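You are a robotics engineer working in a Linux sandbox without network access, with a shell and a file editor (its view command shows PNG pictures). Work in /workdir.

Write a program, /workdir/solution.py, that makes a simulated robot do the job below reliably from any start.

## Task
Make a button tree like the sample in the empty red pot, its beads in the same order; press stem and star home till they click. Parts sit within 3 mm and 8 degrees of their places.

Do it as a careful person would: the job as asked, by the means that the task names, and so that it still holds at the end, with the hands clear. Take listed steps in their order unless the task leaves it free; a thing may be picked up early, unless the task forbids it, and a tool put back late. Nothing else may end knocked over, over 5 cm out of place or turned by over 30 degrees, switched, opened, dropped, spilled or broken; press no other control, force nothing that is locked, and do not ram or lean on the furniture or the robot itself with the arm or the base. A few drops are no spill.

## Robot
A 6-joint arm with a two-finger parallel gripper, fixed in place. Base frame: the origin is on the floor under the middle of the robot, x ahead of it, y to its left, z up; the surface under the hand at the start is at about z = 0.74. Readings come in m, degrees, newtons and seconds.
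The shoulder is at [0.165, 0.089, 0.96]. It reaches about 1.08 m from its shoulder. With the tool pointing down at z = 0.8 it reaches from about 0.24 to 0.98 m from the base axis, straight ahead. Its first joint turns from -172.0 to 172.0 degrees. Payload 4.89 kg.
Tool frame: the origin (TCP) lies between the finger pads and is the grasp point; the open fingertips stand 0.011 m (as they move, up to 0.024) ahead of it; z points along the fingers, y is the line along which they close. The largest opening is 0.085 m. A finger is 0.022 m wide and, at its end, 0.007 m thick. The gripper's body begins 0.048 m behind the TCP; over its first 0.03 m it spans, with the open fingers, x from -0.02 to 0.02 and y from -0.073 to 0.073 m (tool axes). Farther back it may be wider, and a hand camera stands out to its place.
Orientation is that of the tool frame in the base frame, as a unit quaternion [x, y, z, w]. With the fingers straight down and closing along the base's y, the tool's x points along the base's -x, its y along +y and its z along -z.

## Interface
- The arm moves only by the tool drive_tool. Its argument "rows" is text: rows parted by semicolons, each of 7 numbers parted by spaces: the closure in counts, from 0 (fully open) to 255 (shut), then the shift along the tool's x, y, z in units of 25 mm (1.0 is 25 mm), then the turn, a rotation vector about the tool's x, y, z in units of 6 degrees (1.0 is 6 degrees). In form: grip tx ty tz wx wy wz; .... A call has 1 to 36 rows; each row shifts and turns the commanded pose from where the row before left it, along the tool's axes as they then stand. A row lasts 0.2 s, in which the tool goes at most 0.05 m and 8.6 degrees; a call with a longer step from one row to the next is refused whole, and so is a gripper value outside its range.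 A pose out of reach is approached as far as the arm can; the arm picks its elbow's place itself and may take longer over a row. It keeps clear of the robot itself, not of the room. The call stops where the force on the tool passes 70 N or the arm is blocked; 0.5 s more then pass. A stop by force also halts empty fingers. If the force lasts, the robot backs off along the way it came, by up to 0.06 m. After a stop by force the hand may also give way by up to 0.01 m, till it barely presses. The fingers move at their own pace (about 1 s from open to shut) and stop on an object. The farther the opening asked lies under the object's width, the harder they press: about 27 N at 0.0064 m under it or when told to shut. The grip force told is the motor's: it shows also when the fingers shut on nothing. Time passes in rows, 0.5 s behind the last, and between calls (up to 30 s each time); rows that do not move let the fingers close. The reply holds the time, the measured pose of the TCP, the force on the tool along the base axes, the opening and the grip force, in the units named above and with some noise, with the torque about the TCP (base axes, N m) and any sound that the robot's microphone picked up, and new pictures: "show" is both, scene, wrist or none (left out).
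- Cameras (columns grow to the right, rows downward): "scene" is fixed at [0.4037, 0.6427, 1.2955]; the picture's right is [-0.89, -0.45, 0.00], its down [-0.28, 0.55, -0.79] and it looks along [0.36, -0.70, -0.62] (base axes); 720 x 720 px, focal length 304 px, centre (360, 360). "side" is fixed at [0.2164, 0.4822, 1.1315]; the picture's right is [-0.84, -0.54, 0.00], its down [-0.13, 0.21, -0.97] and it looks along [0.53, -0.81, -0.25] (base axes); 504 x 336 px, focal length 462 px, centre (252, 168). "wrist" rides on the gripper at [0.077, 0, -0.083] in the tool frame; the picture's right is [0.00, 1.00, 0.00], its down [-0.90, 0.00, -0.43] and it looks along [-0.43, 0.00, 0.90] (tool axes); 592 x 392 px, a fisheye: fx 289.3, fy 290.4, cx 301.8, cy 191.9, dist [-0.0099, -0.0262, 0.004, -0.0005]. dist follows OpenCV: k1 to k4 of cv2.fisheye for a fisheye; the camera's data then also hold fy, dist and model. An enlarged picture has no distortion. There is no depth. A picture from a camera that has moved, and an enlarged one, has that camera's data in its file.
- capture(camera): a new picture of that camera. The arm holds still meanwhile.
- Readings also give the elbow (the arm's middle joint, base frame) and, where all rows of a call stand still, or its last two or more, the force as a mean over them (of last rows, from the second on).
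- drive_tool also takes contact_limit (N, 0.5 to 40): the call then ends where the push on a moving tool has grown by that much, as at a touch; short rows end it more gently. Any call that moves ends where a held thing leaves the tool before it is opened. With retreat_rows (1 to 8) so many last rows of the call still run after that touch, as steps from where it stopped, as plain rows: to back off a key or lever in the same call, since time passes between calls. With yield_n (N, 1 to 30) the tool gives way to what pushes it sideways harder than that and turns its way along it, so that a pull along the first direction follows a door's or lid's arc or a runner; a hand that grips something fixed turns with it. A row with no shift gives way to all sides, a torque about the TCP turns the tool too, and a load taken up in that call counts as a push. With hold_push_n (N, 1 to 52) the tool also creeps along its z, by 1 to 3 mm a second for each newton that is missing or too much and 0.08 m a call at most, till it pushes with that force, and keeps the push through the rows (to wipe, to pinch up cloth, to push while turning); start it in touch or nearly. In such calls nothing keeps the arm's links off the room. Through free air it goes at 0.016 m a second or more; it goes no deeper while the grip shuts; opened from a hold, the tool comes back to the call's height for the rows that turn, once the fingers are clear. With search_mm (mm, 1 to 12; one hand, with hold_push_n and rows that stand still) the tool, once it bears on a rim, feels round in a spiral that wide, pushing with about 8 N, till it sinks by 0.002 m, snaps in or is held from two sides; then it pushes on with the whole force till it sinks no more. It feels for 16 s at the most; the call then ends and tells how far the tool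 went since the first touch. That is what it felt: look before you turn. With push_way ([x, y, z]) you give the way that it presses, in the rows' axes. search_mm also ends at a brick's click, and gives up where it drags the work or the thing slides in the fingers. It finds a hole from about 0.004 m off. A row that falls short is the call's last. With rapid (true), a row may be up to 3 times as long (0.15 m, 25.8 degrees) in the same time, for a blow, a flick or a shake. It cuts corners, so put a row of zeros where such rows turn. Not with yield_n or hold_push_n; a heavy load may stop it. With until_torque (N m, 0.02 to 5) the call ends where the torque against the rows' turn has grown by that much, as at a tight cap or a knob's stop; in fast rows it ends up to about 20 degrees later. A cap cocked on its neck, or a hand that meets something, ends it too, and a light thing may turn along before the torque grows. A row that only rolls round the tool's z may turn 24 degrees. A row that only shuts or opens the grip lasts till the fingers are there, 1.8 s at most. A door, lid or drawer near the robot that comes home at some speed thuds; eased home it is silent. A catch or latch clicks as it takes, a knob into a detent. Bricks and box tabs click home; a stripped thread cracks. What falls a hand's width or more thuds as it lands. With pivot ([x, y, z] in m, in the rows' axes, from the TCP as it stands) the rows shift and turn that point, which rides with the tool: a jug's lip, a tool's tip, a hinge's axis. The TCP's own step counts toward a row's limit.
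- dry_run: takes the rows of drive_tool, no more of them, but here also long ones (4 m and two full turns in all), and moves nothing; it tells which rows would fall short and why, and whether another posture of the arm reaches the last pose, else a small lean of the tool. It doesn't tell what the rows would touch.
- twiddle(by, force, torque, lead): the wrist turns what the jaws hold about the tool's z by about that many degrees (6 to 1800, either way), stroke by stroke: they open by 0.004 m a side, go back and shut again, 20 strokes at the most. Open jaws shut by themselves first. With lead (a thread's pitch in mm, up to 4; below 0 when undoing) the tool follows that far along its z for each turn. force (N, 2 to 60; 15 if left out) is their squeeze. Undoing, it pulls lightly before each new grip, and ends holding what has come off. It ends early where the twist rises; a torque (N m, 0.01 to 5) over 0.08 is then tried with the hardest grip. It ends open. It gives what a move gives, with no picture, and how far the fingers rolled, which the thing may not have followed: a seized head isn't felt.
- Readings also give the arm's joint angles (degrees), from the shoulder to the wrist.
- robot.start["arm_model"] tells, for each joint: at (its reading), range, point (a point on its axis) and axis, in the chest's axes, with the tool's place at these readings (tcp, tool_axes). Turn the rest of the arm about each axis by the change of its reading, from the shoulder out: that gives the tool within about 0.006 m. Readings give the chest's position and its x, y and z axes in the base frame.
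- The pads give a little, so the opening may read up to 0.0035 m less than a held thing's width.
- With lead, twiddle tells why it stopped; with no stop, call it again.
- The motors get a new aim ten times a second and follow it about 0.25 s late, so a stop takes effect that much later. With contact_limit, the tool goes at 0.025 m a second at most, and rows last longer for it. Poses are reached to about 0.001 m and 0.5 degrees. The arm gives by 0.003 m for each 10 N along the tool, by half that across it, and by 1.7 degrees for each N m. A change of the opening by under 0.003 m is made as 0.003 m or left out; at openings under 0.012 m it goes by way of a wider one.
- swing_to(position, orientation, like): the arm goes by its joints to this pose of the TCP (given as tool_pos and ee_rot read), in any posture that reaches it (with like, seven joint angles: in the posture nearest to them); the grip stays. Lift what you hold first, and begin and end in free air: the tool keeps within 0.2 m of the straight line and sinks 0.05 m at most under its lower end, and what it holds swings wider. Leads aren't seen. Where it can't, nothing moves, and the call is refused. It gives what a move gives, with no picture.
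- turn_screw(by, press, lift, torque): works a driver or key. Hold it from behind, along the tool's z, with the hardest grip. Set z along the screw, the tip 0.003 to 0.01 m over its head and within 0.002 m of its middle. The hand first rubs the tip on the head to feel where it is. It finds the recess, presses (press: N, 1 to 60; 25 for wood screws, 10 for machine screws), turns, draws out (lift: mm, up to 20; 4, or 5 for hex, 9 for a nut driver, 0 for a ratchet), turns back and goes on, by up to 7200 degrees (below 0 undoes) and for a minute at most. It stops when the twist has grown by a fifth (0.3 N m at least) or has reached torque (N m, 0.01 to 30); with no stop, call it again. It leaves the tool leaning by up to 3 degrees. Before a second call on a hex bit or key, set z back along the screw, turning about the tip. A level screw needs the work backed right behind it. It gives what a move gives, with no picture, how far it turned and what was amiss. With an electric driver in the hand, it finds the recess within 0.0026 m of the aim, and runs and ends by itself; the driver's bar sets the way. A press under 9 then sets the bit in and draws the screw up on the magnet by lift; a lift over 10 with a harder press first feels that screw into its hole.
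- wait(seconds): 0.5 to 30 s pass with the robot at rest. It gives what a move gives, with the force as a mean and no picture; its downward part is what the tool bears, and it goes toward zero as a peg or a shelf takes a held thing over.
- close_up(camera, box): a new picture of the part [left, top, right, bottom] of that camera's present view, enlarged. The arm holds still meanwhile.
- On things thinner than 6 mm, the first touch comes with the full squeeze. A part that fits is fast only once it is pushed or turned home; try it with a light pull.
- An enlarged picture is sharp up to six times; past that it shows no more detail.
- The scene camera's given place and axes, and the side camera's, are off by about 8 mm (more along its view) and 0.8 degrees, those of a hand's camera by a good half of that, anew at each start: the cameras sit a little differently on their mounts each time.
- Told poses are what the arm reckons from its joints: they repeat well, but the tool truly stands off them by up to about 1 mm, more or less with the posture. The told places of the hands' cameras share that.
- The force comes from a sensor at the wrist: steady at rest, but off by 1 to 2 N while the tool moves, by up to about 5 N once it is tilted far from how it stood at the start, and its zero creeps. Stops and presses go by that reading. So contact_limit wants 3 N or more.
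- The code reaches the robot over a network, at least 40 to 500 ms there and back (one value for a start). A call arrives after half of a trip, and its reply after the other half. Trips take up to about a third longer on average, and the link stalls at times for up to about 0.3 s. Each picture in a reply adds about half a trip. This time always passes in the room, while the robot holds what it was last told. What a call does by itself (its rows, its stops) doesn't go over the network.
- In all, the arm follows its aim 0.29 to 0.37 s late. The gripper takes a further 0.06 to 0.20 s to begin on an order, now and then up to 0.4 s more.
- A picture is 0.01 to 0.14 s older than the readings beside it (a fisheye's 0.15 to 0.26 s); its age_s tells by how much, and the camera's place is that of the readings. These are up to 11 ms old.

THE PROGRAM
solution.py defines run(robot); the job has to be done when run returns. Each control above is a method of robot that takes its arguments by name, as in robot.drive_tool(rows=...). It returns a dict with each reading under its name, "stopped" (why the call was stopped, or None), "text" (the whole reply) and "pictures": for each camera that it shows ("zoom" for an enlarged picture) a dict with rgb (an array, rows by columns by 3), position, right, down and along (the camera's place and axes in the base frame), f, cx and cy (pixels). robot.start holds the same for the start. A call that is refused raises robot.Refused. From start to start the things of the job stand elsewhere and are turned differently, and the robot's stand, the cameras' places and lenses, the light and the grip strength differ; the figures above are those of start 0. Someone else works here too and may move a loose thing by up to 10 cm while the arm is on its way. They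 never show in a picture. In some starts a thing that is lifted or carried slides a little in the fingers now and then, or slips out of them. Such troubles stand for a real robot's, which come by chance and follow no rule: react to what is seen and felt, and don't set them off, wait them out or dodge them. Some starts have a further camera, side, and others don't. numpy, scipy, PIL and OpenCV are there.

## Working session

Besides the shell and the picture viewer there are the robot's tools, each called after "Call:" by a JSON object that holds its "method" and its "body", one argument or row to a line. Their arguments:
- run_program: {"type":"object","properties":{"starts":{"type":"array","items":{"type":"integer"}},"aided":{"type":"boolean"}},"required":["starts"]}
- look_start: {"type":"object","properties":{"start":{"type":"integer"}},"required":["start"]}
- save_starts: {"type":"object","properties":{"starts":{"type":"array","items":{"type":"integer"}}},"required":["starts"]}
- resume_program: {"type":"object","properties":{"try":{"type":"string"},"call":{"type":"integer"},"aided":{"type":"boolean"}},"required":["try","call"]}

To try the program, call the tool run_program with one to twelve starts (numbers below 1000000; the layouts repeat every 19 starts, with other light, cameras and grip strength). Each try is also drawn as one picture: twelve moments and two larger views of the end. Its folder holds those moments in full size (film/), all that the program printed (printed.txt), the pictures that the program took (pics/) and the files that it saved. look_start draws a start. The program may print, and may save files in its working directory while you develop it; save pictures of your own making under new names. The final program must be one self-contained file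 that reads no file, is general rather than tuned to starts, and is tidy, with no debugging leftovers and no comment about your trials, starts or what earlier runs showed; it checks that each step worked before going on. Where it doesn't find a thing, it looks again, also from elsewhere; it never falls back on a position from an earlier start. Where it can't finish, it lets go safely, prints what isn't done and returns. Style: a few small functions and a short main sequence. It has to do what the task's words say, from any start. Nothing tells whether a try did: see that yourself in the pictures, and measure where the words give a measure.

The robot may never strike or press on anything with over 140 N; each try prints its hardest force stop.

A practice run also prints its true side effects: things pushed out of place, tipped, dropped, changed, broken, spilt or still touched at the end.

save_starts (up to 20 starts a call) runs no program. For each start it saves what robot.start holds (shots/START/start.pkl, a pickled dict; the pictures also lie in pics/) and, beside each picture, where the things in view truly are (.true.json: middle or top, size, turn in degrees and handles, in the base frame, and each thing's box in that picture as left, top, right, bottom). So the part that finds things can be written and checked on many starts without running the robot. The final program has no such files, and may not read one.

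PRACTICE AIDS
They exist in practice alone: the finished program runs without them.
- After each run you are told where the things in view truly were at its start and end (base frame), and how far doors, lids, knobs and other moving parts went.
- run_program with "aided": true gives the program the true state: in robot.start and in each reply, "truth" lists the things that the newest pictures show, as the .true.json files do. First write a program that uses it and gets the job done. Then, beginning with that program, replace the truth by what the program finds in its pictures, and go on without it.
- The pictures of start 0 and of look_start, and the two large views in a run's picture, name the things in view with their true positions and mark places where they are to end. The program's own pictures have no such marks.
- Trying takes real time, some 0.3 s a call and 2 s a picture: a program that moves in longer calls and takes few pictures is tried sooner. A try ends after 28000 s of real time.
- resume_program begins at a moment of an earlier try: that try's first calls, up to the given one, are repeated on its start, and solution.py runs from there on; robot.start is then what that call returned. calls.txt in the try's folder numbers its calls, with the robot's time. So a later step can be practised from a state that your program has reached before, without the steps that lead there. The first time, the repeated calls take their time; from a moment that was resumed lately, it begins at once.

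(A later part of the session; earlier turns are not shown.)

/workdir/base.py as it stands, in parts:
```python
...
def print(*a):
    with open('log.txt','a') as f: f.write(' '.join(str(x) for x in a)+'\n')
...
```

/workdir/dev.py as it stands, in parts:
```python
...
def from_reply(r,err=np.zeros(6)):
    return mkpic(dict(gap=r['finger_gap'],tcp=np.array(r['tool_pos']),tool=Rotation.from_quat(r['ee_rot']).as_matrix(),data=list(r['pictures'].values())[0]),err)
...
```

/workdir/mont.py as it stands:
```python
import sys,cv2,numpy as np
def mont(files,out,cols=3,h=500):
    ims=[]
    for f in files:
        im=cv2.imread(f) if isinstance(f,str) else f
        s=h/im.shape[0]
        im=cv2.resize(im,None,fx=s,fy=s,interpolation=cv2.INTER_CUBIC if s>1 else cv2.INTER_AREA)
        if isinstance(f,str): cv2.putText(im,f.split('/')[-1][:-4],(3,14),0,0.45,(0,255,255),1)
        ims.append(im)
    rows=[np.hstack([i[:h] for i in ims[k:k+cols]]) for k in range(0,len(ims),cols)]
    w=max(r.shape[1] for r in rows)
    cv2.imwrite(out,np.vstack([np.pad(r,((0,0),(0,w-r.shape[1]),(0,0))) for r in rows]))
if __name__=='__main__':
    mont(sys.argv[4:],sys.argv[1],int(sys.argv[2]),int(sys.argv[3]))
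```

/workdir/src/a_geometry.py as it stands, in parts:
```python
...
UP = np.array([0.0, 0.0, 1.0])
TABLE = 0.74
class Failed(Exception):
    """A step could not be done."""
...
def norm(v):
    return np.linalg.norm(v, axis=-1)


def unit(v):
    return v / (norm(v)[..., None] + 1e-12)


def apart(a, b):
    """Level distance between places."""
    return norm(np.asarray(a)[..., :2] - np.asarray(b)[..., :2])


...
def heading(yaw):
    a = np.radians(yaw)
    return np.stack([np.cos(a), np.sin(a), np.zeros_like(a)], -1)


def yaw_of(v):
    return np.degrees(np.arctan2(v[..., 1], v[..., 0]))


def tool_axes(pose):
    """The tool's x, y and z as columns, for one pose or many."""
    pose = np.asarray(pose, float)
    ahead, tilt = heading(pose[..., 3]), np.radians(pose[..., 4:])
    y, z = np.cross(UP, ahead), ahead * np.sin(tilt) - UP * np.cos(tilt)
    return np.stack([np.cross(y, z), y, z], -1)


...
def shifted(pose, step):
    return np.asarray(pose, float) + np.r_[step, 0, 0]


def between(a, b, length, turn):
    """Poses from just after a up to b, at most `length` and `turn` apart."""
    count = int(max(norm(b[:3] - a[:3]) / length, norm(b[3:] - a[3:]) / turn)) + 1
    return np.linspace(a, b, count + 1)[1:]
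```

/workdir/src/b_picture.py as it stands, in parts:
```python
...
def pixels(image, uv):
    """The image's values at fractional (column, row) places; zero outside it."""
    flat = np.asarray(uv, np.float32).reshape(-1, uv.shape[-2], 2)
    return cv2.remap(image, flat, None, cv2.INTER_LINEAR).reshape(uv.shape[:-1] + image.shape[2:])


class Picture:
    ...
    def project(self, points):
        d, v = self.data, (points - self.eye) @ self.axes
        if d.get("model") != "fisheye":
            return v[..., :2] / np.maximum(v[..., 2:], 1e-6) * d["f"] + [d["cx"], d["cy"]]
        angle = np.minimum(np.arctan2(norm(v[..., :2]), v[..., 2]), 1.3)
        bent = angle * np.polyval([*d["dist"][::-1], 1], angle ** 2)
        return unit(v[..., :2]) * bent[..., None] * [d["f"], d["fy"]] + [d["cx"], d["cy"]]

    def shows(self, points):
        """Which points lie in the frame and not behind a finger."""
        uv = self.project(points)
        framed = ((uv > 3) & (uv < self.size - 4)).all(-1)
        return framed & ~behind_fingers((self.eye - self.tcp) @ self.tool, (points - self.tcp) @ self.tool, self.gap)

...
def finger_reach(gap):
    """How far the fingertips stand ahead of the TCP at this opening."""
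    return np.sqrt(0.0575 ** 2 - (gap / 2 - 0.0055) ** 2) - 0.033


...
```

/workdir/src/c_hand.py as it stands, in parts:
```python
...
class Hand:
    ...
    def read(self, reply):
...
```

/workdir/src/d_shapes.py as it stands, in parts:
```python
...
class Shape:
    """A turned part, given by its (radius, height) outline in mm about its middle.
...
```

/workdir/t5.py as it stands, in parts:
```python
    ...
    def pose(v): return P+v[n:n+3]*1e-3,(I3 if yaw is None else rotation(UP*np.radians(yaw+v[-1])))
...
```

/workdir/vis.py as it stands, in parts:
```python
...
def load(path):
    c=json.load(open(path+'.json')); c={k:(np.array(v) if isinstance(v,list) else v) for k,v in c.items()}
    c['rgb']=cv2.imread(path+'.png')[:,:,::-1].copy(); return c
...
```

View /workdir/v/a.png

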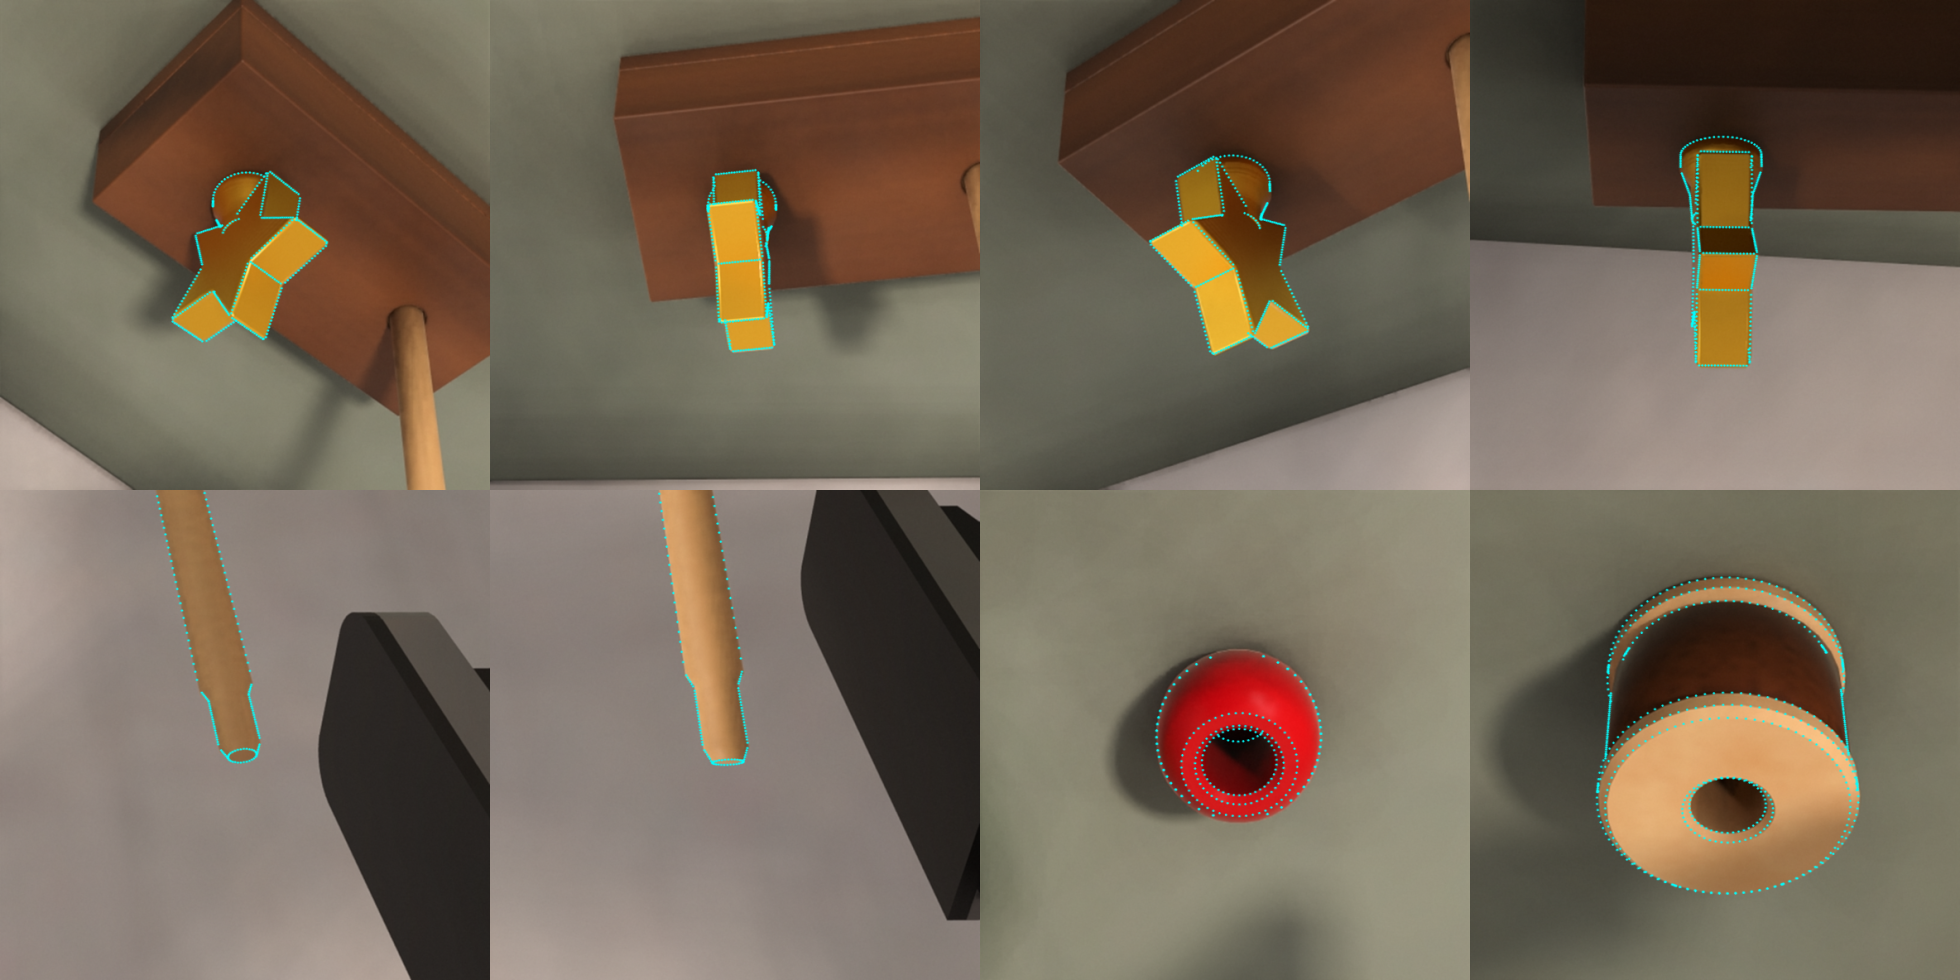

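```bash
cd /workdir && cat >> src/d_shapes.py <<'E'
def bored(half, outside):
    """The shape of a part with the kit's chamfered hole."""
    hole = [(4.4, 0.8 - half), (5.2, -half)]
    return Shape(hole + outside + [(r, -z) for r, z in hole[::-1]] + hole)


def mirrored(upper):
    return [(r, -z) for r, z in upper[::-1]] + upper


def button(width):
    r = width / 2
    return bored(4.5, mirrored([(r, 3.3), (r - 1.2, 4.5)]) + [(r - 2.85, 4.5), (r - 2.85, 1.5), (6.8, 1.5), (6.8, 4.5)])


BUTTONS = [button(width) for width in (58, 50, 43, 36, 29)]
BEAD = bored(8, [(np.sqrt(101 - 0.86 * z * z), z) for z in np.linspace(-8, 8, 61)])
REEL = bored(13, mirrored([(14.4, 6.6), (13.6, 9.1), (15, 10), (15, 12), (14, 13)]))
STEM = Shape([(0, -93), (3, -93), (4, -91.5), (4, 81.2), (3, 83.2), (3, 91.1), (2, 93), (0, 93)])
POT = Shape([(0, -23), (35.7, -23), (41.9, 15), (44.4, 15), (44.4, 22.1), (43.5, 23), (40.7, 23), (40.7, 22.9),
             (5.2, 22.9), (4.2, 21.9), (4.2, -1), (0, -1)])
STAR = Shape([(0, -20.2), (7.3, -20.2), (7.3, -17.5), (5.7, -12.6), (5.3, -7.6), (0, -7.6)],
             [(r * np.sin(k * np.pi / 5), 0.5 + r * np.cos(k * np.pi / 5)) for k, r in enumerate([19.4, 9.2] * 5)], 4.7)


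E
cat > t7.py <<'E'
from dev import *
ims=[]
for s in (19,20,21,22,24,25):
    log=pickle.load(open(f'runs/006_start{s}/survey.pkl','rb'))
    p=from_reply(log[2])
    im=np.log(cv2.GaussianBlur(p.rgb.astype(np.float32),(0,0),0.8)+4)
    ch=np.dstack([im[...,0]-im[...,1],im[...,2]-im[...,1]])
    X,Y=np.meshgrid(np.arange(0.45,0.85,0.01),np.arange(-0.3,0.1,0.01)); P=np.dstack([X,Y,0*X+TABLE]); uv=p.project(P)
    ok=p.shows(P); ref=np.median(pixels(ch,uv)[ok],0); L=np.median(pixels(im[...,1],uv)[ok])
    d=ch-ref; print(s,ref,np.exp(L),np.median(abs(pixels(d,uv)[ok]),0))
    v=np.dstack([128+d[...,1]*500,128+(im[...,1]-L)*0,128+d[...,0]*500]).clip(0,255).astype(np.uint8)
    ims.append(v)
mont(ims,'v/a.png',3,392)
E
python3 t7.py
```

```text
19 [ 0.0091 -0.1329] 137.5727 [0.0048 0.0077]
20 [-0.0174 -0.1491] 132.37428 [0.0048 0.0101]
21 [ 0.031  -0.1515] 137.02994 [0.0048 0.0086]
22 [ 0.0697 -0.2054] 141.03639 [0.0044 0.0065]
24 [-0.0006 -0.1515] 130.52644 [0.008  0.0112]
25 [ 0.0006 -0.1485] 148.76659 [0.0071 0.0132]
```

View /workdir/v/a.png

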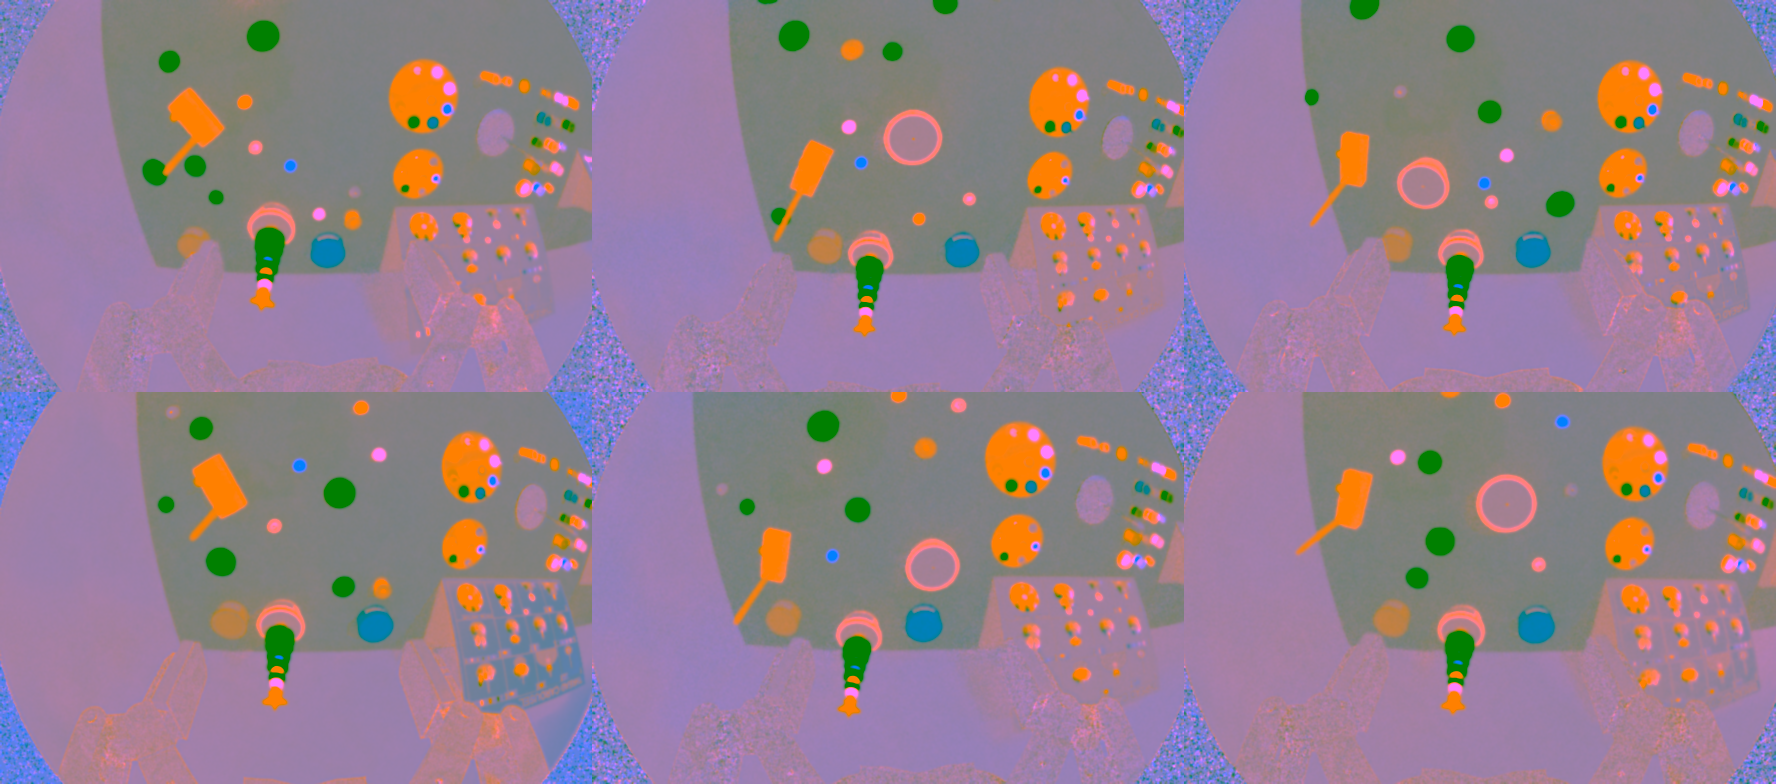

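```bash
cd /workdir && cat > src/e_room.py <<'E'
# ---------------------------------------------------------------- the room and ways through it

CELL = 0.0025
CORNER = np.array([0.1, -0.9, TABLE])
GROUND = CORNER + CELL * np.insert(np.dstack(np.indices((480, 600))), 2, 0, axis=2)
SHOULDER = np.array([0.06, 0.0, 0.96])  # on the first joint's axis
UPPER_ARM, FOREARM = 0.425, 0.392
BLOCKED = 1e4  # the cost of a pose that touches something or is out of reach


@dataclass(eq=False)
class Thing:
    name: str
    shape: Shape
    place: np.ndarray
    axes: np.ndarray
    colour: np.ndarray = None

    def spine(self, spacing=0.02):
        """Points along its axis."""
        reach = max(self.shape.half - self.shape.radius, 0)
        return self.place + np.linspace(-reach, reach, int(2 * reach / spacing) + 2)[:, None] * self.axes[:, 2]


def arm_posture(tcp, axes):
    """Ball centres along wrist and forearm, and by how many degrees the joints keep off their ends."""
    x, y, z = np.moveaxis(axes, -1, 0)
    wrist = tcp - 0.242 * z
    swing = yaw_of(wrist - SHOULDER) - np.degrees(np.arcsin(np.minimum(0.134 / apart(wrist, SHOULDER), 1)))
    out, left = heading(swing), heading(swing + 90)
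    link = unit(np.cross(z, left))
    end = wrist - 0.1 * link - 0.127 * left
    ahead, rise = ((end - SHOULDER) * out).sum(-1), end[..., 2] - SHOULDER[2]
    cosine = (ahead ** 2 + rise ** 2 - UPPER_ARM ** 2 - FOREARM ** 2) / (2 * UPPER_ARM * FOREARM)
    bend = np.arccos(np.clip(cosine, -1, 1))
    lean = np.arctan2(ahead, rise) - np.arctan2(FOREARM * np.sin(bend), UPPER_ARM + FOREARM * np.cos(bend))
    elbow = SHOULDER + UPPER_ARM * (out * np.sin(lean)[..., None] + UP * np.cos(lean)[..., None])
    pitch = np.degrees(lean + bend + np.arctan2(link[..., 2], (link * out).sum(-1)))
    roll = np.degrees(np.arctan2((link * y).sum(-1), -(link * x).sum(-1)))
    spare = np.min([np.degrees(bend) - 14, 150 - np.degrees(bend), 215 - pitch, pitch - 20, 168 - abs(roll),
                    60 - np.degrees(np.arcsin(abs((z * left).sum(-1))))], 0)
    balls = [wrist, wrist - 0.1 * link, end + 0.06 * left, end - 0.025 * left, *np.linspace(end, elbow, 5)[1:]]
    return np.stack(balls, -2), spare


ARM_RADII = [0.062, 0.062, 0.045, 0.052, 0.045, 0.045, 0.05, 0.065]


def hand_balls(gap):
    """Balls (x, y, z, radius) in the tool frame that cover the fingers, the gripper and the camera."""
    tip, pad = finger_reach(gap), gap / 2
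    finger = [(0.006, pad + 0.004, tip - 0.005, 0.006), (-0.006, pad + 0.004, tip - 0.005, 0.006),
              (0, pad + 0.005, tip - 0.02, 0.012), (0, pad + 0.013, tip - 0.043, 0.017),
              (0, 0.04 + 0.4 * pad, -0.058, 0.02)]
    body = [(0, 0, z, 0.043) for z in (-0.09, -0.12, -0.15, -0.19)]
    fittings = [(0.083, 0, -0.096, 0.023), (0.055, 0, -0.115, 0.015), (-0.043, 0, -0.11, 0.028)]
    return np.array(finger + [(x, -y, z, r) for x, y, z, r in finger] + body + fittings)


class Room:
    """The table's free top, the walls round it and what stands on it."""

    def __init__(self, first):
        ahead = GROUND[120:280, 280:440]
        self.table_colour = np.median(pixels(first.rgb, first.project(ahead))[first.shows(ahead)], 0)
        self.things, self.known = [], []
        self.carve([first])

    def tint(self, rgb):
        """A colour's shares of red, green and blue, with the light's own cast taken out."""
        relative = (rgb + 4.0) / (self.table_colour + 4)
        return relative / relative.sum(-1, keepdims=True)

    def bare_table(self, picture):
        rgb = cv2.GaussianBlur(picture.rgb.astype(np.float32), (0, 0), 0.8)
        off = self.tint(rgb) - 1 / 3
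        alike = (norm(off) < 0.035) & (off[..., 1] > -0.011)
        light = rgb[..., 1] / np.median(rgb[..., 1][alike])
        bare = (alike & (light > 0.3) & (light < 1.4)).astype(np.uint8)
        return cv2.morphologyEx(bare, cv2.MORPH_OPEN, np.ones((3, 3), np.uint8)).astype(np.float32)

    def carve(self, pictures):
        """Space is free wherever some picture shows bare table through it."""
        self.views = [(picture, self.bare_table(picture)) for picture in pictures]
        labels = ndimage.label(self.is_free(GROUND + 0.004 * UP))[0]
        top = labels == np.argmax(np.bincount(labels[labels > 0]))
        rows, columns = top[top.sum(1) > 40], top.T[top.sum(0) > 40]
        near, right = (np.percentile(lines.argmax(1), 20) for lines in (columns, rows))
        far, left = (lines.shape[1] - np.percentile(lines[:, ::-1].argmax(1), 20) for lines in (columns, rows))
        self.low, self.high = CORNER[:2] + CELL * np.array([[near, right], [far, left]])
        within = ((GROUND[..., :2] > self.low + 0.008) & (GROUND[..., :2] < self.high - 0.008)).all(-1)
        self.taken = ndimage.binary_opening(within & (labels == 0), iterations=2)
        self.field = None

    def is_free(self, points):
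        return np.max([pixels(bare, picture.project(points)) for picture, bare in self.views], 0) > 0.5

    def blobs(self):
        """(place, radius) of the widest discs that fit into whatever covers the table."""
        room = ndimage.gaussian_filter(ndimage.distance_transform_edt(self.taken), 1) * CELL
        peaks = (room == ndimage.maximum_filter(room, 9)) & (room > 0.004)
        return list(zip(GROUND[peaks], room[peaks] + 0.001))

    def distance_field(self):
        """Distances to whatever covers the table and is not a known thing, in cells of 5 x 5 x 10 mm."""
        ground, column = GROUND[::2, ::2], self.taken[::2, ::2].copy()
        for place, radius in self.known:
            column &= apart(ground, place) > radius + 0.02
        solid = np.zeros(column.shape + (40,), bool)
        for level in range(26):
            solid[..., level] = column
            if column.any():
                column[column] = ~self.is_free(ground[column][:, None] + 0.01 * (level + 0.5) * UP)[:, 0]
        return ndimage.distance_transform_edt(~solid, sampling=(2 * CELL, 2 * CELL, 0.01))

    def clearance(self, points, ignore):
        """Distance from each point to the nearest wall or thing."""
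        if self.field is None:
            self.field = self.distance_field()
        cells = (points - CORNER) / [2 * CELL, 2 * CELL, 0.01]
        room = ndimage.map_coordinates(self.field, np.moveaxis(cells, -1, 0), order=1, mode="nearest")
        x, y, z = np.moveaxis(points, -1, 0)
        room = np.min([room, self.high[0] - x, self.high[1] - y, y - self.low[1]], 0)
        for thing in self.things:
            if thing not in ignore:
                upright = abs(thing.axes[2, 2]) > 0.9
                top = thing.place[2] + (thing.shape.half if upright else thing.shape.radius)
                for cx, cy, _ in [thing.place] if upright else thing.spine():
                    beside = np.maximum(np.hypot(x - cx, y - cy) - thing.shape.radius, 0)
                    room = np.minimum(room, np.hypot(beside, np.maximum(z - top, 0)))
        return room

    def risk(self, poses, gap, load=None, ignore=(), margin=0.025):
        """A cost for each pose that grows as hand, load or arm near anything, or a joint nears its end."""
        balls = hand_balls(gap)
        if load:
            balls = np.vstack([balls, np.insert(load.spine(), 3, min(load.shape.radius, 0.02), axis=1)])
        tcp, axes = poses[..., :3], tool_axes(poses)
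        arm, spare = arm_posture(tcp, axes)
        centres = np.concatenate([tcp[..., None, :] + balls[:, :3] @ np.swapaxes(axes, -1, -2), arm], -2)
        radii = np.r_[balls[:, 3], ARM_RADII]
        over_table = centres[..., 2] - TABLE + margin * (np.arange(len(radii)) < 10)
        room = np.minimum(self.clearance(centres, [load, *ignore]), over_table) - radii
        soft = 4 * (np.maximum(1 - room / margin, 0) ** 3).sum(-1) + np.maximum(1 - spare / 10, 0) ** 2
        return soft + BLOCKED * ((room.min(-1) < 0) | (spare < 0))

    def way(self, start, goal, gap, load):
        """The corners of a clear path: up, across (by a detour if need be) and down."""
        random, options = np.random.default_rng(0), []
        floor = min(start[2], goal[2])
        for trial in range(400):
            level = floor + (0.03 * trial if trial < 14 else random.uniform(0, 0.35))
            first, last = (shifted(pose, UP * max(level - pose[2], 0)) for pose in (start, goal))
            corners = [first, last, goal]
            if trial >= 14:
                corners.insert(1, (first + last) / 2 + random.normal(0, [0.12, 0.12, 0.04, 25, 15]))
                first[2], last[2] = (random.uniform(pose[2], max(level, pose[2])) for pose in (start, goal))
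            poses = np.vstack([between(a, b, 0.012, 3) for a, b in zip([start, *corners], corners)])
            risks = self.risk(poses, gap, load, margin=0.04)
            options.append((risks.sum() + 0.5 * len(poses), np.sum(risks >= BLOCKED), corners))
            _, blocked, corners = min(options, key=lambda option: option[0])
            if not blocked and trial in (13, 100, 399):
                return corners
        raise Failed("there is no clear way for the arm")


E
cat > t7.py <<'E'
from dev import *
import time
ims=[]
for s in (19,20,21,22,24,25):
    log=pickle.load(open(f'runs/006_start{s}/survey.pkl','rb'))
    P=[from_reply(r) for r in log[:5]]
    t=time.time(); room=Room(P[0]); a=(room.low.copy(),room.high.copy()); t1=time.time(); room.carve(P); t2=time.time(); f=room.distance_field()
    print(s,a,room.low,room.high,round(t1-t,1),round(t2-t1,1),round(time.time()-t2,1))
    H=np.kron((f==0).sum(-1),np.ones((2,2)))
    im=cv2.applyColorMap((H*9).astype(np.uint8),cv2.COLORMAP_JET); im[~room.taken]=60
    for p,r in room.blobs():
        c=(p-CORNER)/CELL; cv2.circle(im,(int(c[1]),int(c[0])),int(r/CELL),(255,255,255))
    ims.append(im[30:440,80:])
    T={(t['name'],tuple(np.round(t['centre'][:2],2))):t for r in log[:5] for t in r['truth']}
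    B=room.blobs()
    print([ (t['name'][:6],int(t['size'][0]*500),)+min((int(apart(p,t['centre'])*1e3),round(r*1e3,1)) for p,r in B) for t in T.values() if any(k in t['name'] for k in('bead','button','reel','pot'))])
    for r in log[:2]:
        _,sp=arm_posture(np.array(r['tool_pos']),Rotation.from_quat(r['ee_rot']).as_matrix())
mont(ims,'v/a.png',3,490)
E
python3 t7.py | sed 's/np.float64//g'
```

```text
19 (array([ 0.3275, -0.5775]), array([1.0875, 0.6   ])) [ 0.2975 -0.5875] [1.09 0.6 ] 0.1 0.2 0.3
[('empty ', 44, 8, (41.0)), ('trunk ', 15, 12, (14.9)), ('larges', 29, 8, (24.9)), ('barrel', 9, 5, (9.6)), ('large ', 25, 6, (21.3)), ('barrel', 9, 75, (14.9)), ('medium', 21, 5, (17.9)), ('barrel', 9, 3, (8.9)), ('small ', 18, 7, (15.8)), ('barrel', 9, 4, (9.9)), ('smalle', 14, 6, (11.1)), ('barrel', 9, 4, (10.4)), ('sample', 44, 6, (28.8))]
20 (array([ 0.335 , -0.4925]), array([1.0875, 0.6   ])) [ 0.2975 -0.495 ] [1.094 0.6  ] 0.1 0.2 0.3
[('empty ', 44, 17, (40.6)), ('trunk ', 15, 6, (12.3)), ('larges', 29, 5, (25.6)), ('barrel', 9, 2, (9.6)), ('large ', 25, 3, (22.4)), ('barrel', 9, 99, (14.9)), ('medium', 21, 2, (19.7)), ('barrel', 9, 4, (9.0)), ('small ', 18, 2, (14.9)), ('barrel', 9, 5, (10.5)), ('smalle', 14, 4, (11.4)), ('barrel', 9, 5, (9.1))]
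21 (array([ 0.33 , -0.545]), array([1.0875, 0.6   ])) [ 0.2925 -0.5475] [1.0925 0.6   ] 0.1 0.2 0.2
[('empty ', 44, 13, (37.9)), ('trunk ', 15, 3, (14.2)), ('larges', 29, 4, (26.5)), ('barrel', 9, 3, (9.9)), ('large ', 25, 4, (24.9)), ('barrel', 9, 135, (19.4)), ('medium', 21, 4, (19.4)), ('barrel', 9, 4, (10.7)), ('small ', 18, 3, (17.6)), ('barrel', 9, 2, (10.0)), ('smalle', 14, 4, (9.7)), ('barrel', 9, 3, (10.8))]
22 (array([ 0.3325, -0.495 ]), array([1.04, 0.6 ])) [ 0.245 -0.495] [1.0425 0.6   ] 0.1 0.2 0.3
[('empty ', 44, 20, (26.0)), ('trunk ', 15, 6, (14.9)), ('larges', 29, 3, (27.0)), ('barrel', 9, 3, (10.9)), ('large ', 25, 2, (24.6)), ('barrel', 9, 59, (18.2)), ('medium', 21, 3, (20.1)), ('barrel', 9, 1, (9.7)), ('small ', 18, 1, (18.2)), ('barrel', 9, 2, (9.9)), ('smalle', 14, 3, (13.5)), ('barrel', 9, 1, (11.1)), ('sample', 44, 8, (31.7))]
24 (array([ 0.329 , -0.5725]), array([1.0375, 0.6   ])) [ 0.245 -0.585] [1.0475 0.6   ] 0.1 0.2 0.3
[('empty ', 44, 4, (26.9)), ('trunk ', 15, 9, (12.2)), ('larges', 29, 9, (23.6)), ('barrel', 9, 7, (7.6)), ('large ', 25, 12, (21.0)), ('barrel', 9, 77, (10.6)), ('medium', 21, 9, (16.5)), ('barrel', 9, 10, (9.1)), ('small ', 18, 10, (13.8)), ('barrel', 9, 8, (8.1)), ('smalle', 14, 11, (10.6)), ('barrel', 9, 8, (8.3))]
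25 (array([ 0.33, -0.54]), array([1.0425, 0.6   ])) [ 0.245  -0.5475] [1.0475 0.6   ] 0.1 0.2 0.2
[('empty ', 44, 13, (25.2)), ('trunk ', 15, 1, (14.6)), ('larges', 29, 3, (26.7)), ('barrel', 9, 4, (11.1)), ('large ', 25, 1, (24.1)), ('barrel', 9, 102, (25.2)), ('medium', 21, 3, (19.8)), ('barrel', 9, 1, (9.1)), ('small ', 18, 2, (16.9)), ('barrel', 9, 1, (9.4)), ('smalle', 14, 1, (13.4)), ('barrel', 9, 2, (11.7))]
```

View /workdir/v/a.png

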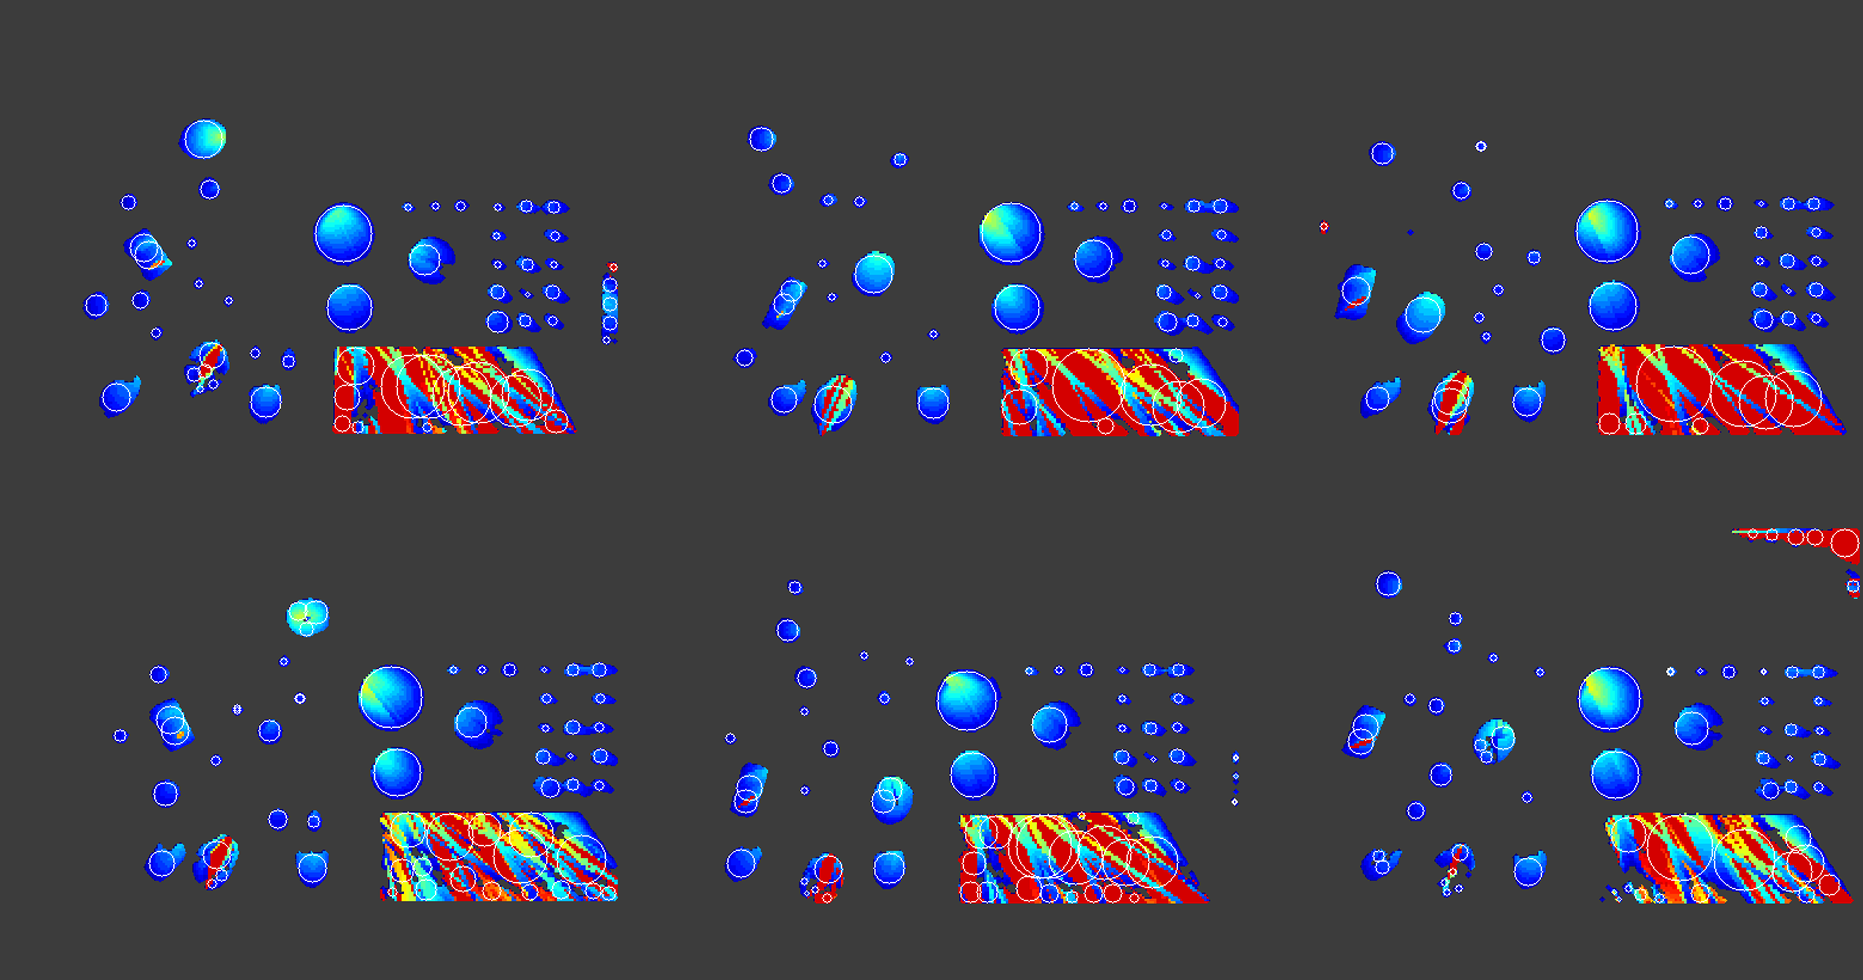

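```bash
cd /workdir && cat > t8.py <<'E'
from dev import *
ims=[]; crops=[]
for s in (19,20,21,22,24,25):
    log=pickle.load(open(f'runs/006_start{s}/survey.pkl','rb'))
    P=[from_reply(r) for r in log[:5]]; room=Room(P[0])
    T={(t['name'],tuple(np.round(t['centre'][:2],2))):t for r in log[:5] for t in r['truth']}
    W=np.array([t['centre'] for t in T.values() if t['name']=='barrel bead'])
    c=[np.median([norm(room.tint(pixels(p.rgb,p.project(w[None])[None])[0,0])-1/3) for p in P]) for w in W]; w=W[np.argmin(c)]
    row=[]
    for p in P[2:5]:
        b=room.bare_table(p); uv=p.project(w); g=uv+np.dstack(np.indices((36,36))[::-1])-18
        rgb=pixels(p.rgb,g); off=room.tint(cv2.GaussianBlur(rgb.astype(np.float32),(0,0),0.8))-1/3
        crops+=[cv2.resize(x,(108,108),interpolation=0) for x in (rgb[:,:,::-1],np.dstack([(128-off[...,1]*5000).clip(0,255).astype(np.uint8)]*3),np.dstack([(pixels(b,g)*255).astype(np.uint8)]*3))]
    if s in(22,25,24):
        p=P[2]; im=p.rgb[:,:,::-1].copy(); im[room.bare_table(p)>0]//=np.array([1,3,3],np.uint8); ims.append(im)
a=np.vstack([np.hstack(crops[i*18:i*18+18]) for i in range(3)])
b=np.hstack(ims); b=cv2.resize(b,(a.shape[1],int(b.shape[0]*a.shape[1]/b.shape[1])))
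cv2.imwrite('v/a.png',np.vstack([a,b]))
E
python3 t8.py
```

```text
(no output)
```

View /workdir/v/a.png

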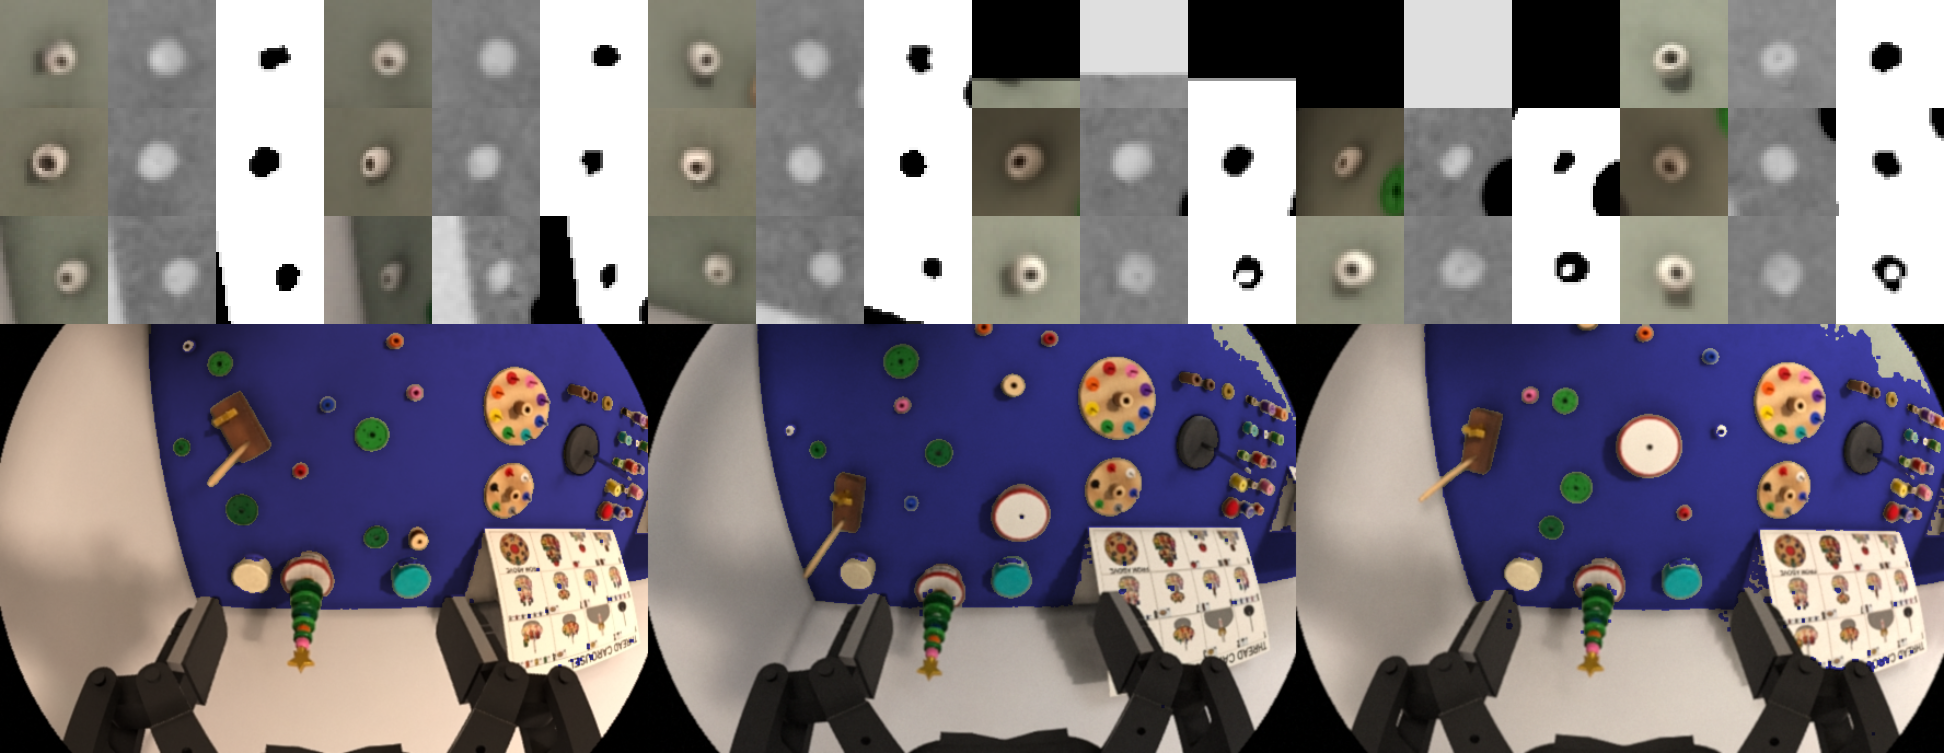

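```bash
cd /workdir && python3 - <<'E'
s=open('src/e_room.py').read()
a=s.index("        light = rgb[..., 1] / np.median"); b=s.index("    def carve")
s=s[:a]+'''        alike &= rgb[..., 1] > 0.25 * np.median(rgb[..., 1][alike])
        weight, green = (ndimage.gaussian_filter(v, 15) for v in (alike * 1.0, alike * off[..., 1]))
        bare = ndimage.binary_opening(alike & (off[..., 1] > green / (weight + 1e-6) - 0.0045))
        patches = ndimage.label(bare)[0]
        return (bare & (np.bincount(patches.ravel())[patches] > 300)).astype(np.float32)

'''+s[b:]
s=s.replace("GROUND + 0.004 * UP","GROUND + 0.006 * UP").replace("(off[..., 1] > -0.011)","(off[..., 1] > -0.009)")
open('src/e_room.py','w').write(s)
E
python3 t7.py | sed 's/np.float64//g'
```

```text
19 (array([ 0.3275, -0.57  ]), array([1.0775, 0.6   ])) [ 0.3  -0.58] [1.0825 0.6   ] 0.1 0.5 0.4
[('empty ', 44, 8, (42.5)), ('trunk ', 15, 9, (14.9)), ('larges', 29, 10, (24.4)), ('barrel', 9, 3, (10.8)), ('large ', 25, 6, (20.9)), ('barrel', 9, 2, (6.5)), ('medium', 21, 7, (17.9)), ('barrel', 9, 3, (9.8)), ('small ', 18, 8, (14.8)), ('barrel', 9, 6, (9.8)), ('smalle', 14, 6, (9.6)), ('barrel', 9, 4, (11.0)), ('sample', 44, 22, (45.6))]
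20 (array([ 0.335, -0.485]), array([1.0775, 0.6   ])) [ 0.3  -0.49] [1.0875 0.6   ] 0.1 0.4 0.3
[('empty ', 44, 18, (43.4)), ('trunk ', 15, 6, (12.6)), ('larges', 29, 5, (26.2)), ('barrel', 9, 2, (11.2)), ('large ', 25, 5, (22.3)), ('barrel', 9, 3, (6.0)), ('medium', 21, 3, (18.4)), ('barrel', 9, 4, (10.0)), ('small ', 18, 6, (15.3)), ('barrel', 9, 3, (11.6)), ('smalle', 14, 4, (11.6)), ('barrel', 9, 3, (10.5))]
21 (array([ 0.33, -0.54]), array([1.08, 0.6 ])) [ 0.295  -0.5425] [1.085 0.6  ] 0.1 0.4 0.3
[('empty ', 44, 15, (41.5)), ('trunk ', 15, 3, (14.2)), ('larges', 29, 4, (26.5)), ('barrel', 9, 2, (11.6)), ('large ', 25, 4, (25.2)), ('barrel', 9, 6, (8.4)), ('medium', 21, 2, (19.6)), ('barrel', 9, 4, (11.5)), ('small ', 18, 3, (17.5)), ('barrel', 9, 2, (10.7)), ('smalle', 14, 8, (7.5)), ('barrel', 9, 3, (12.3))]
22 (array([ 0.3325, -0.4875]), array([1.03, 0.6 ])) [ 0.245 -0.49 ] [1.3 0.6] 0.1 0.4 0.4
[('empty ', 44, 41, (6.0)), ('trunk ', 15, 3, (15.2)), ('larges', 29, 3, (26.7)), ('barrel', 9, 3, (11.9)), ('large ', 25, 2, (24.5)), ('barrel', 9, 2, (9.1)), ('medium', 21, 3, (20.0)), ('barrel', 9, 3, (10.9)), ('small ', 18, 1, (18.2)), ('barrel', 9, 2, (11.0)), ('smalle', 14, 2, (13.7)), ('barrel', 9, 1, (11.5)), ('sample', 44, 21, (42.8))]
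24 (array([ 0.3275, -0.565 ]), array([1.0275, 0.6   ])) [ 0.2475 -0.5775] [1.04 0.6 ] 0.1 0.4 0.3
[('empty ', 44, 18, (43.5)), ('trunk ', 15, 9, (12.2)), ('larges', 29, 11, (22.4)), ('barrel', 9, 7, (8.8)), ('large ', 25, 8, (20.8)), ('barrel', 9, 9, (9.1)), ('medium', 21, 7, (15.8)), ('barrel', 9, 10, (10.8)), ('small ', 18, 10, (13.7)), ('barrel', 9, 8, (8.4)), ('smalle', 14, 13, (9.0)), ('barrel', 9, 8, (11.2))]
25 (array([ 0.33, -0.53]), array([1.03, 0.6 ])) [ 0.2475 -0.54  ] [1.0375 0.6   ] 0.1 0.4 0.2
[('empty ', 44, 6, (5.0)), ('trunk ', 15, 1, (15.4)), ('larges', 29, 1, (26.0)), ('barrel', 9, 2, (12.9)), ('large ', 25, 1, (23.6)), ('barrel', 9, 1, (7.4)), ('medium', 21, 2, (19.0)), ('barrel', 9, 1, (10.5)), ('small ', 18, 2, (16.5)), ('barrel', 9, 1, (11.5)), ('smalle', 14, 1, (13.0)), ('barrel', 9, 1, (13.3))]
```

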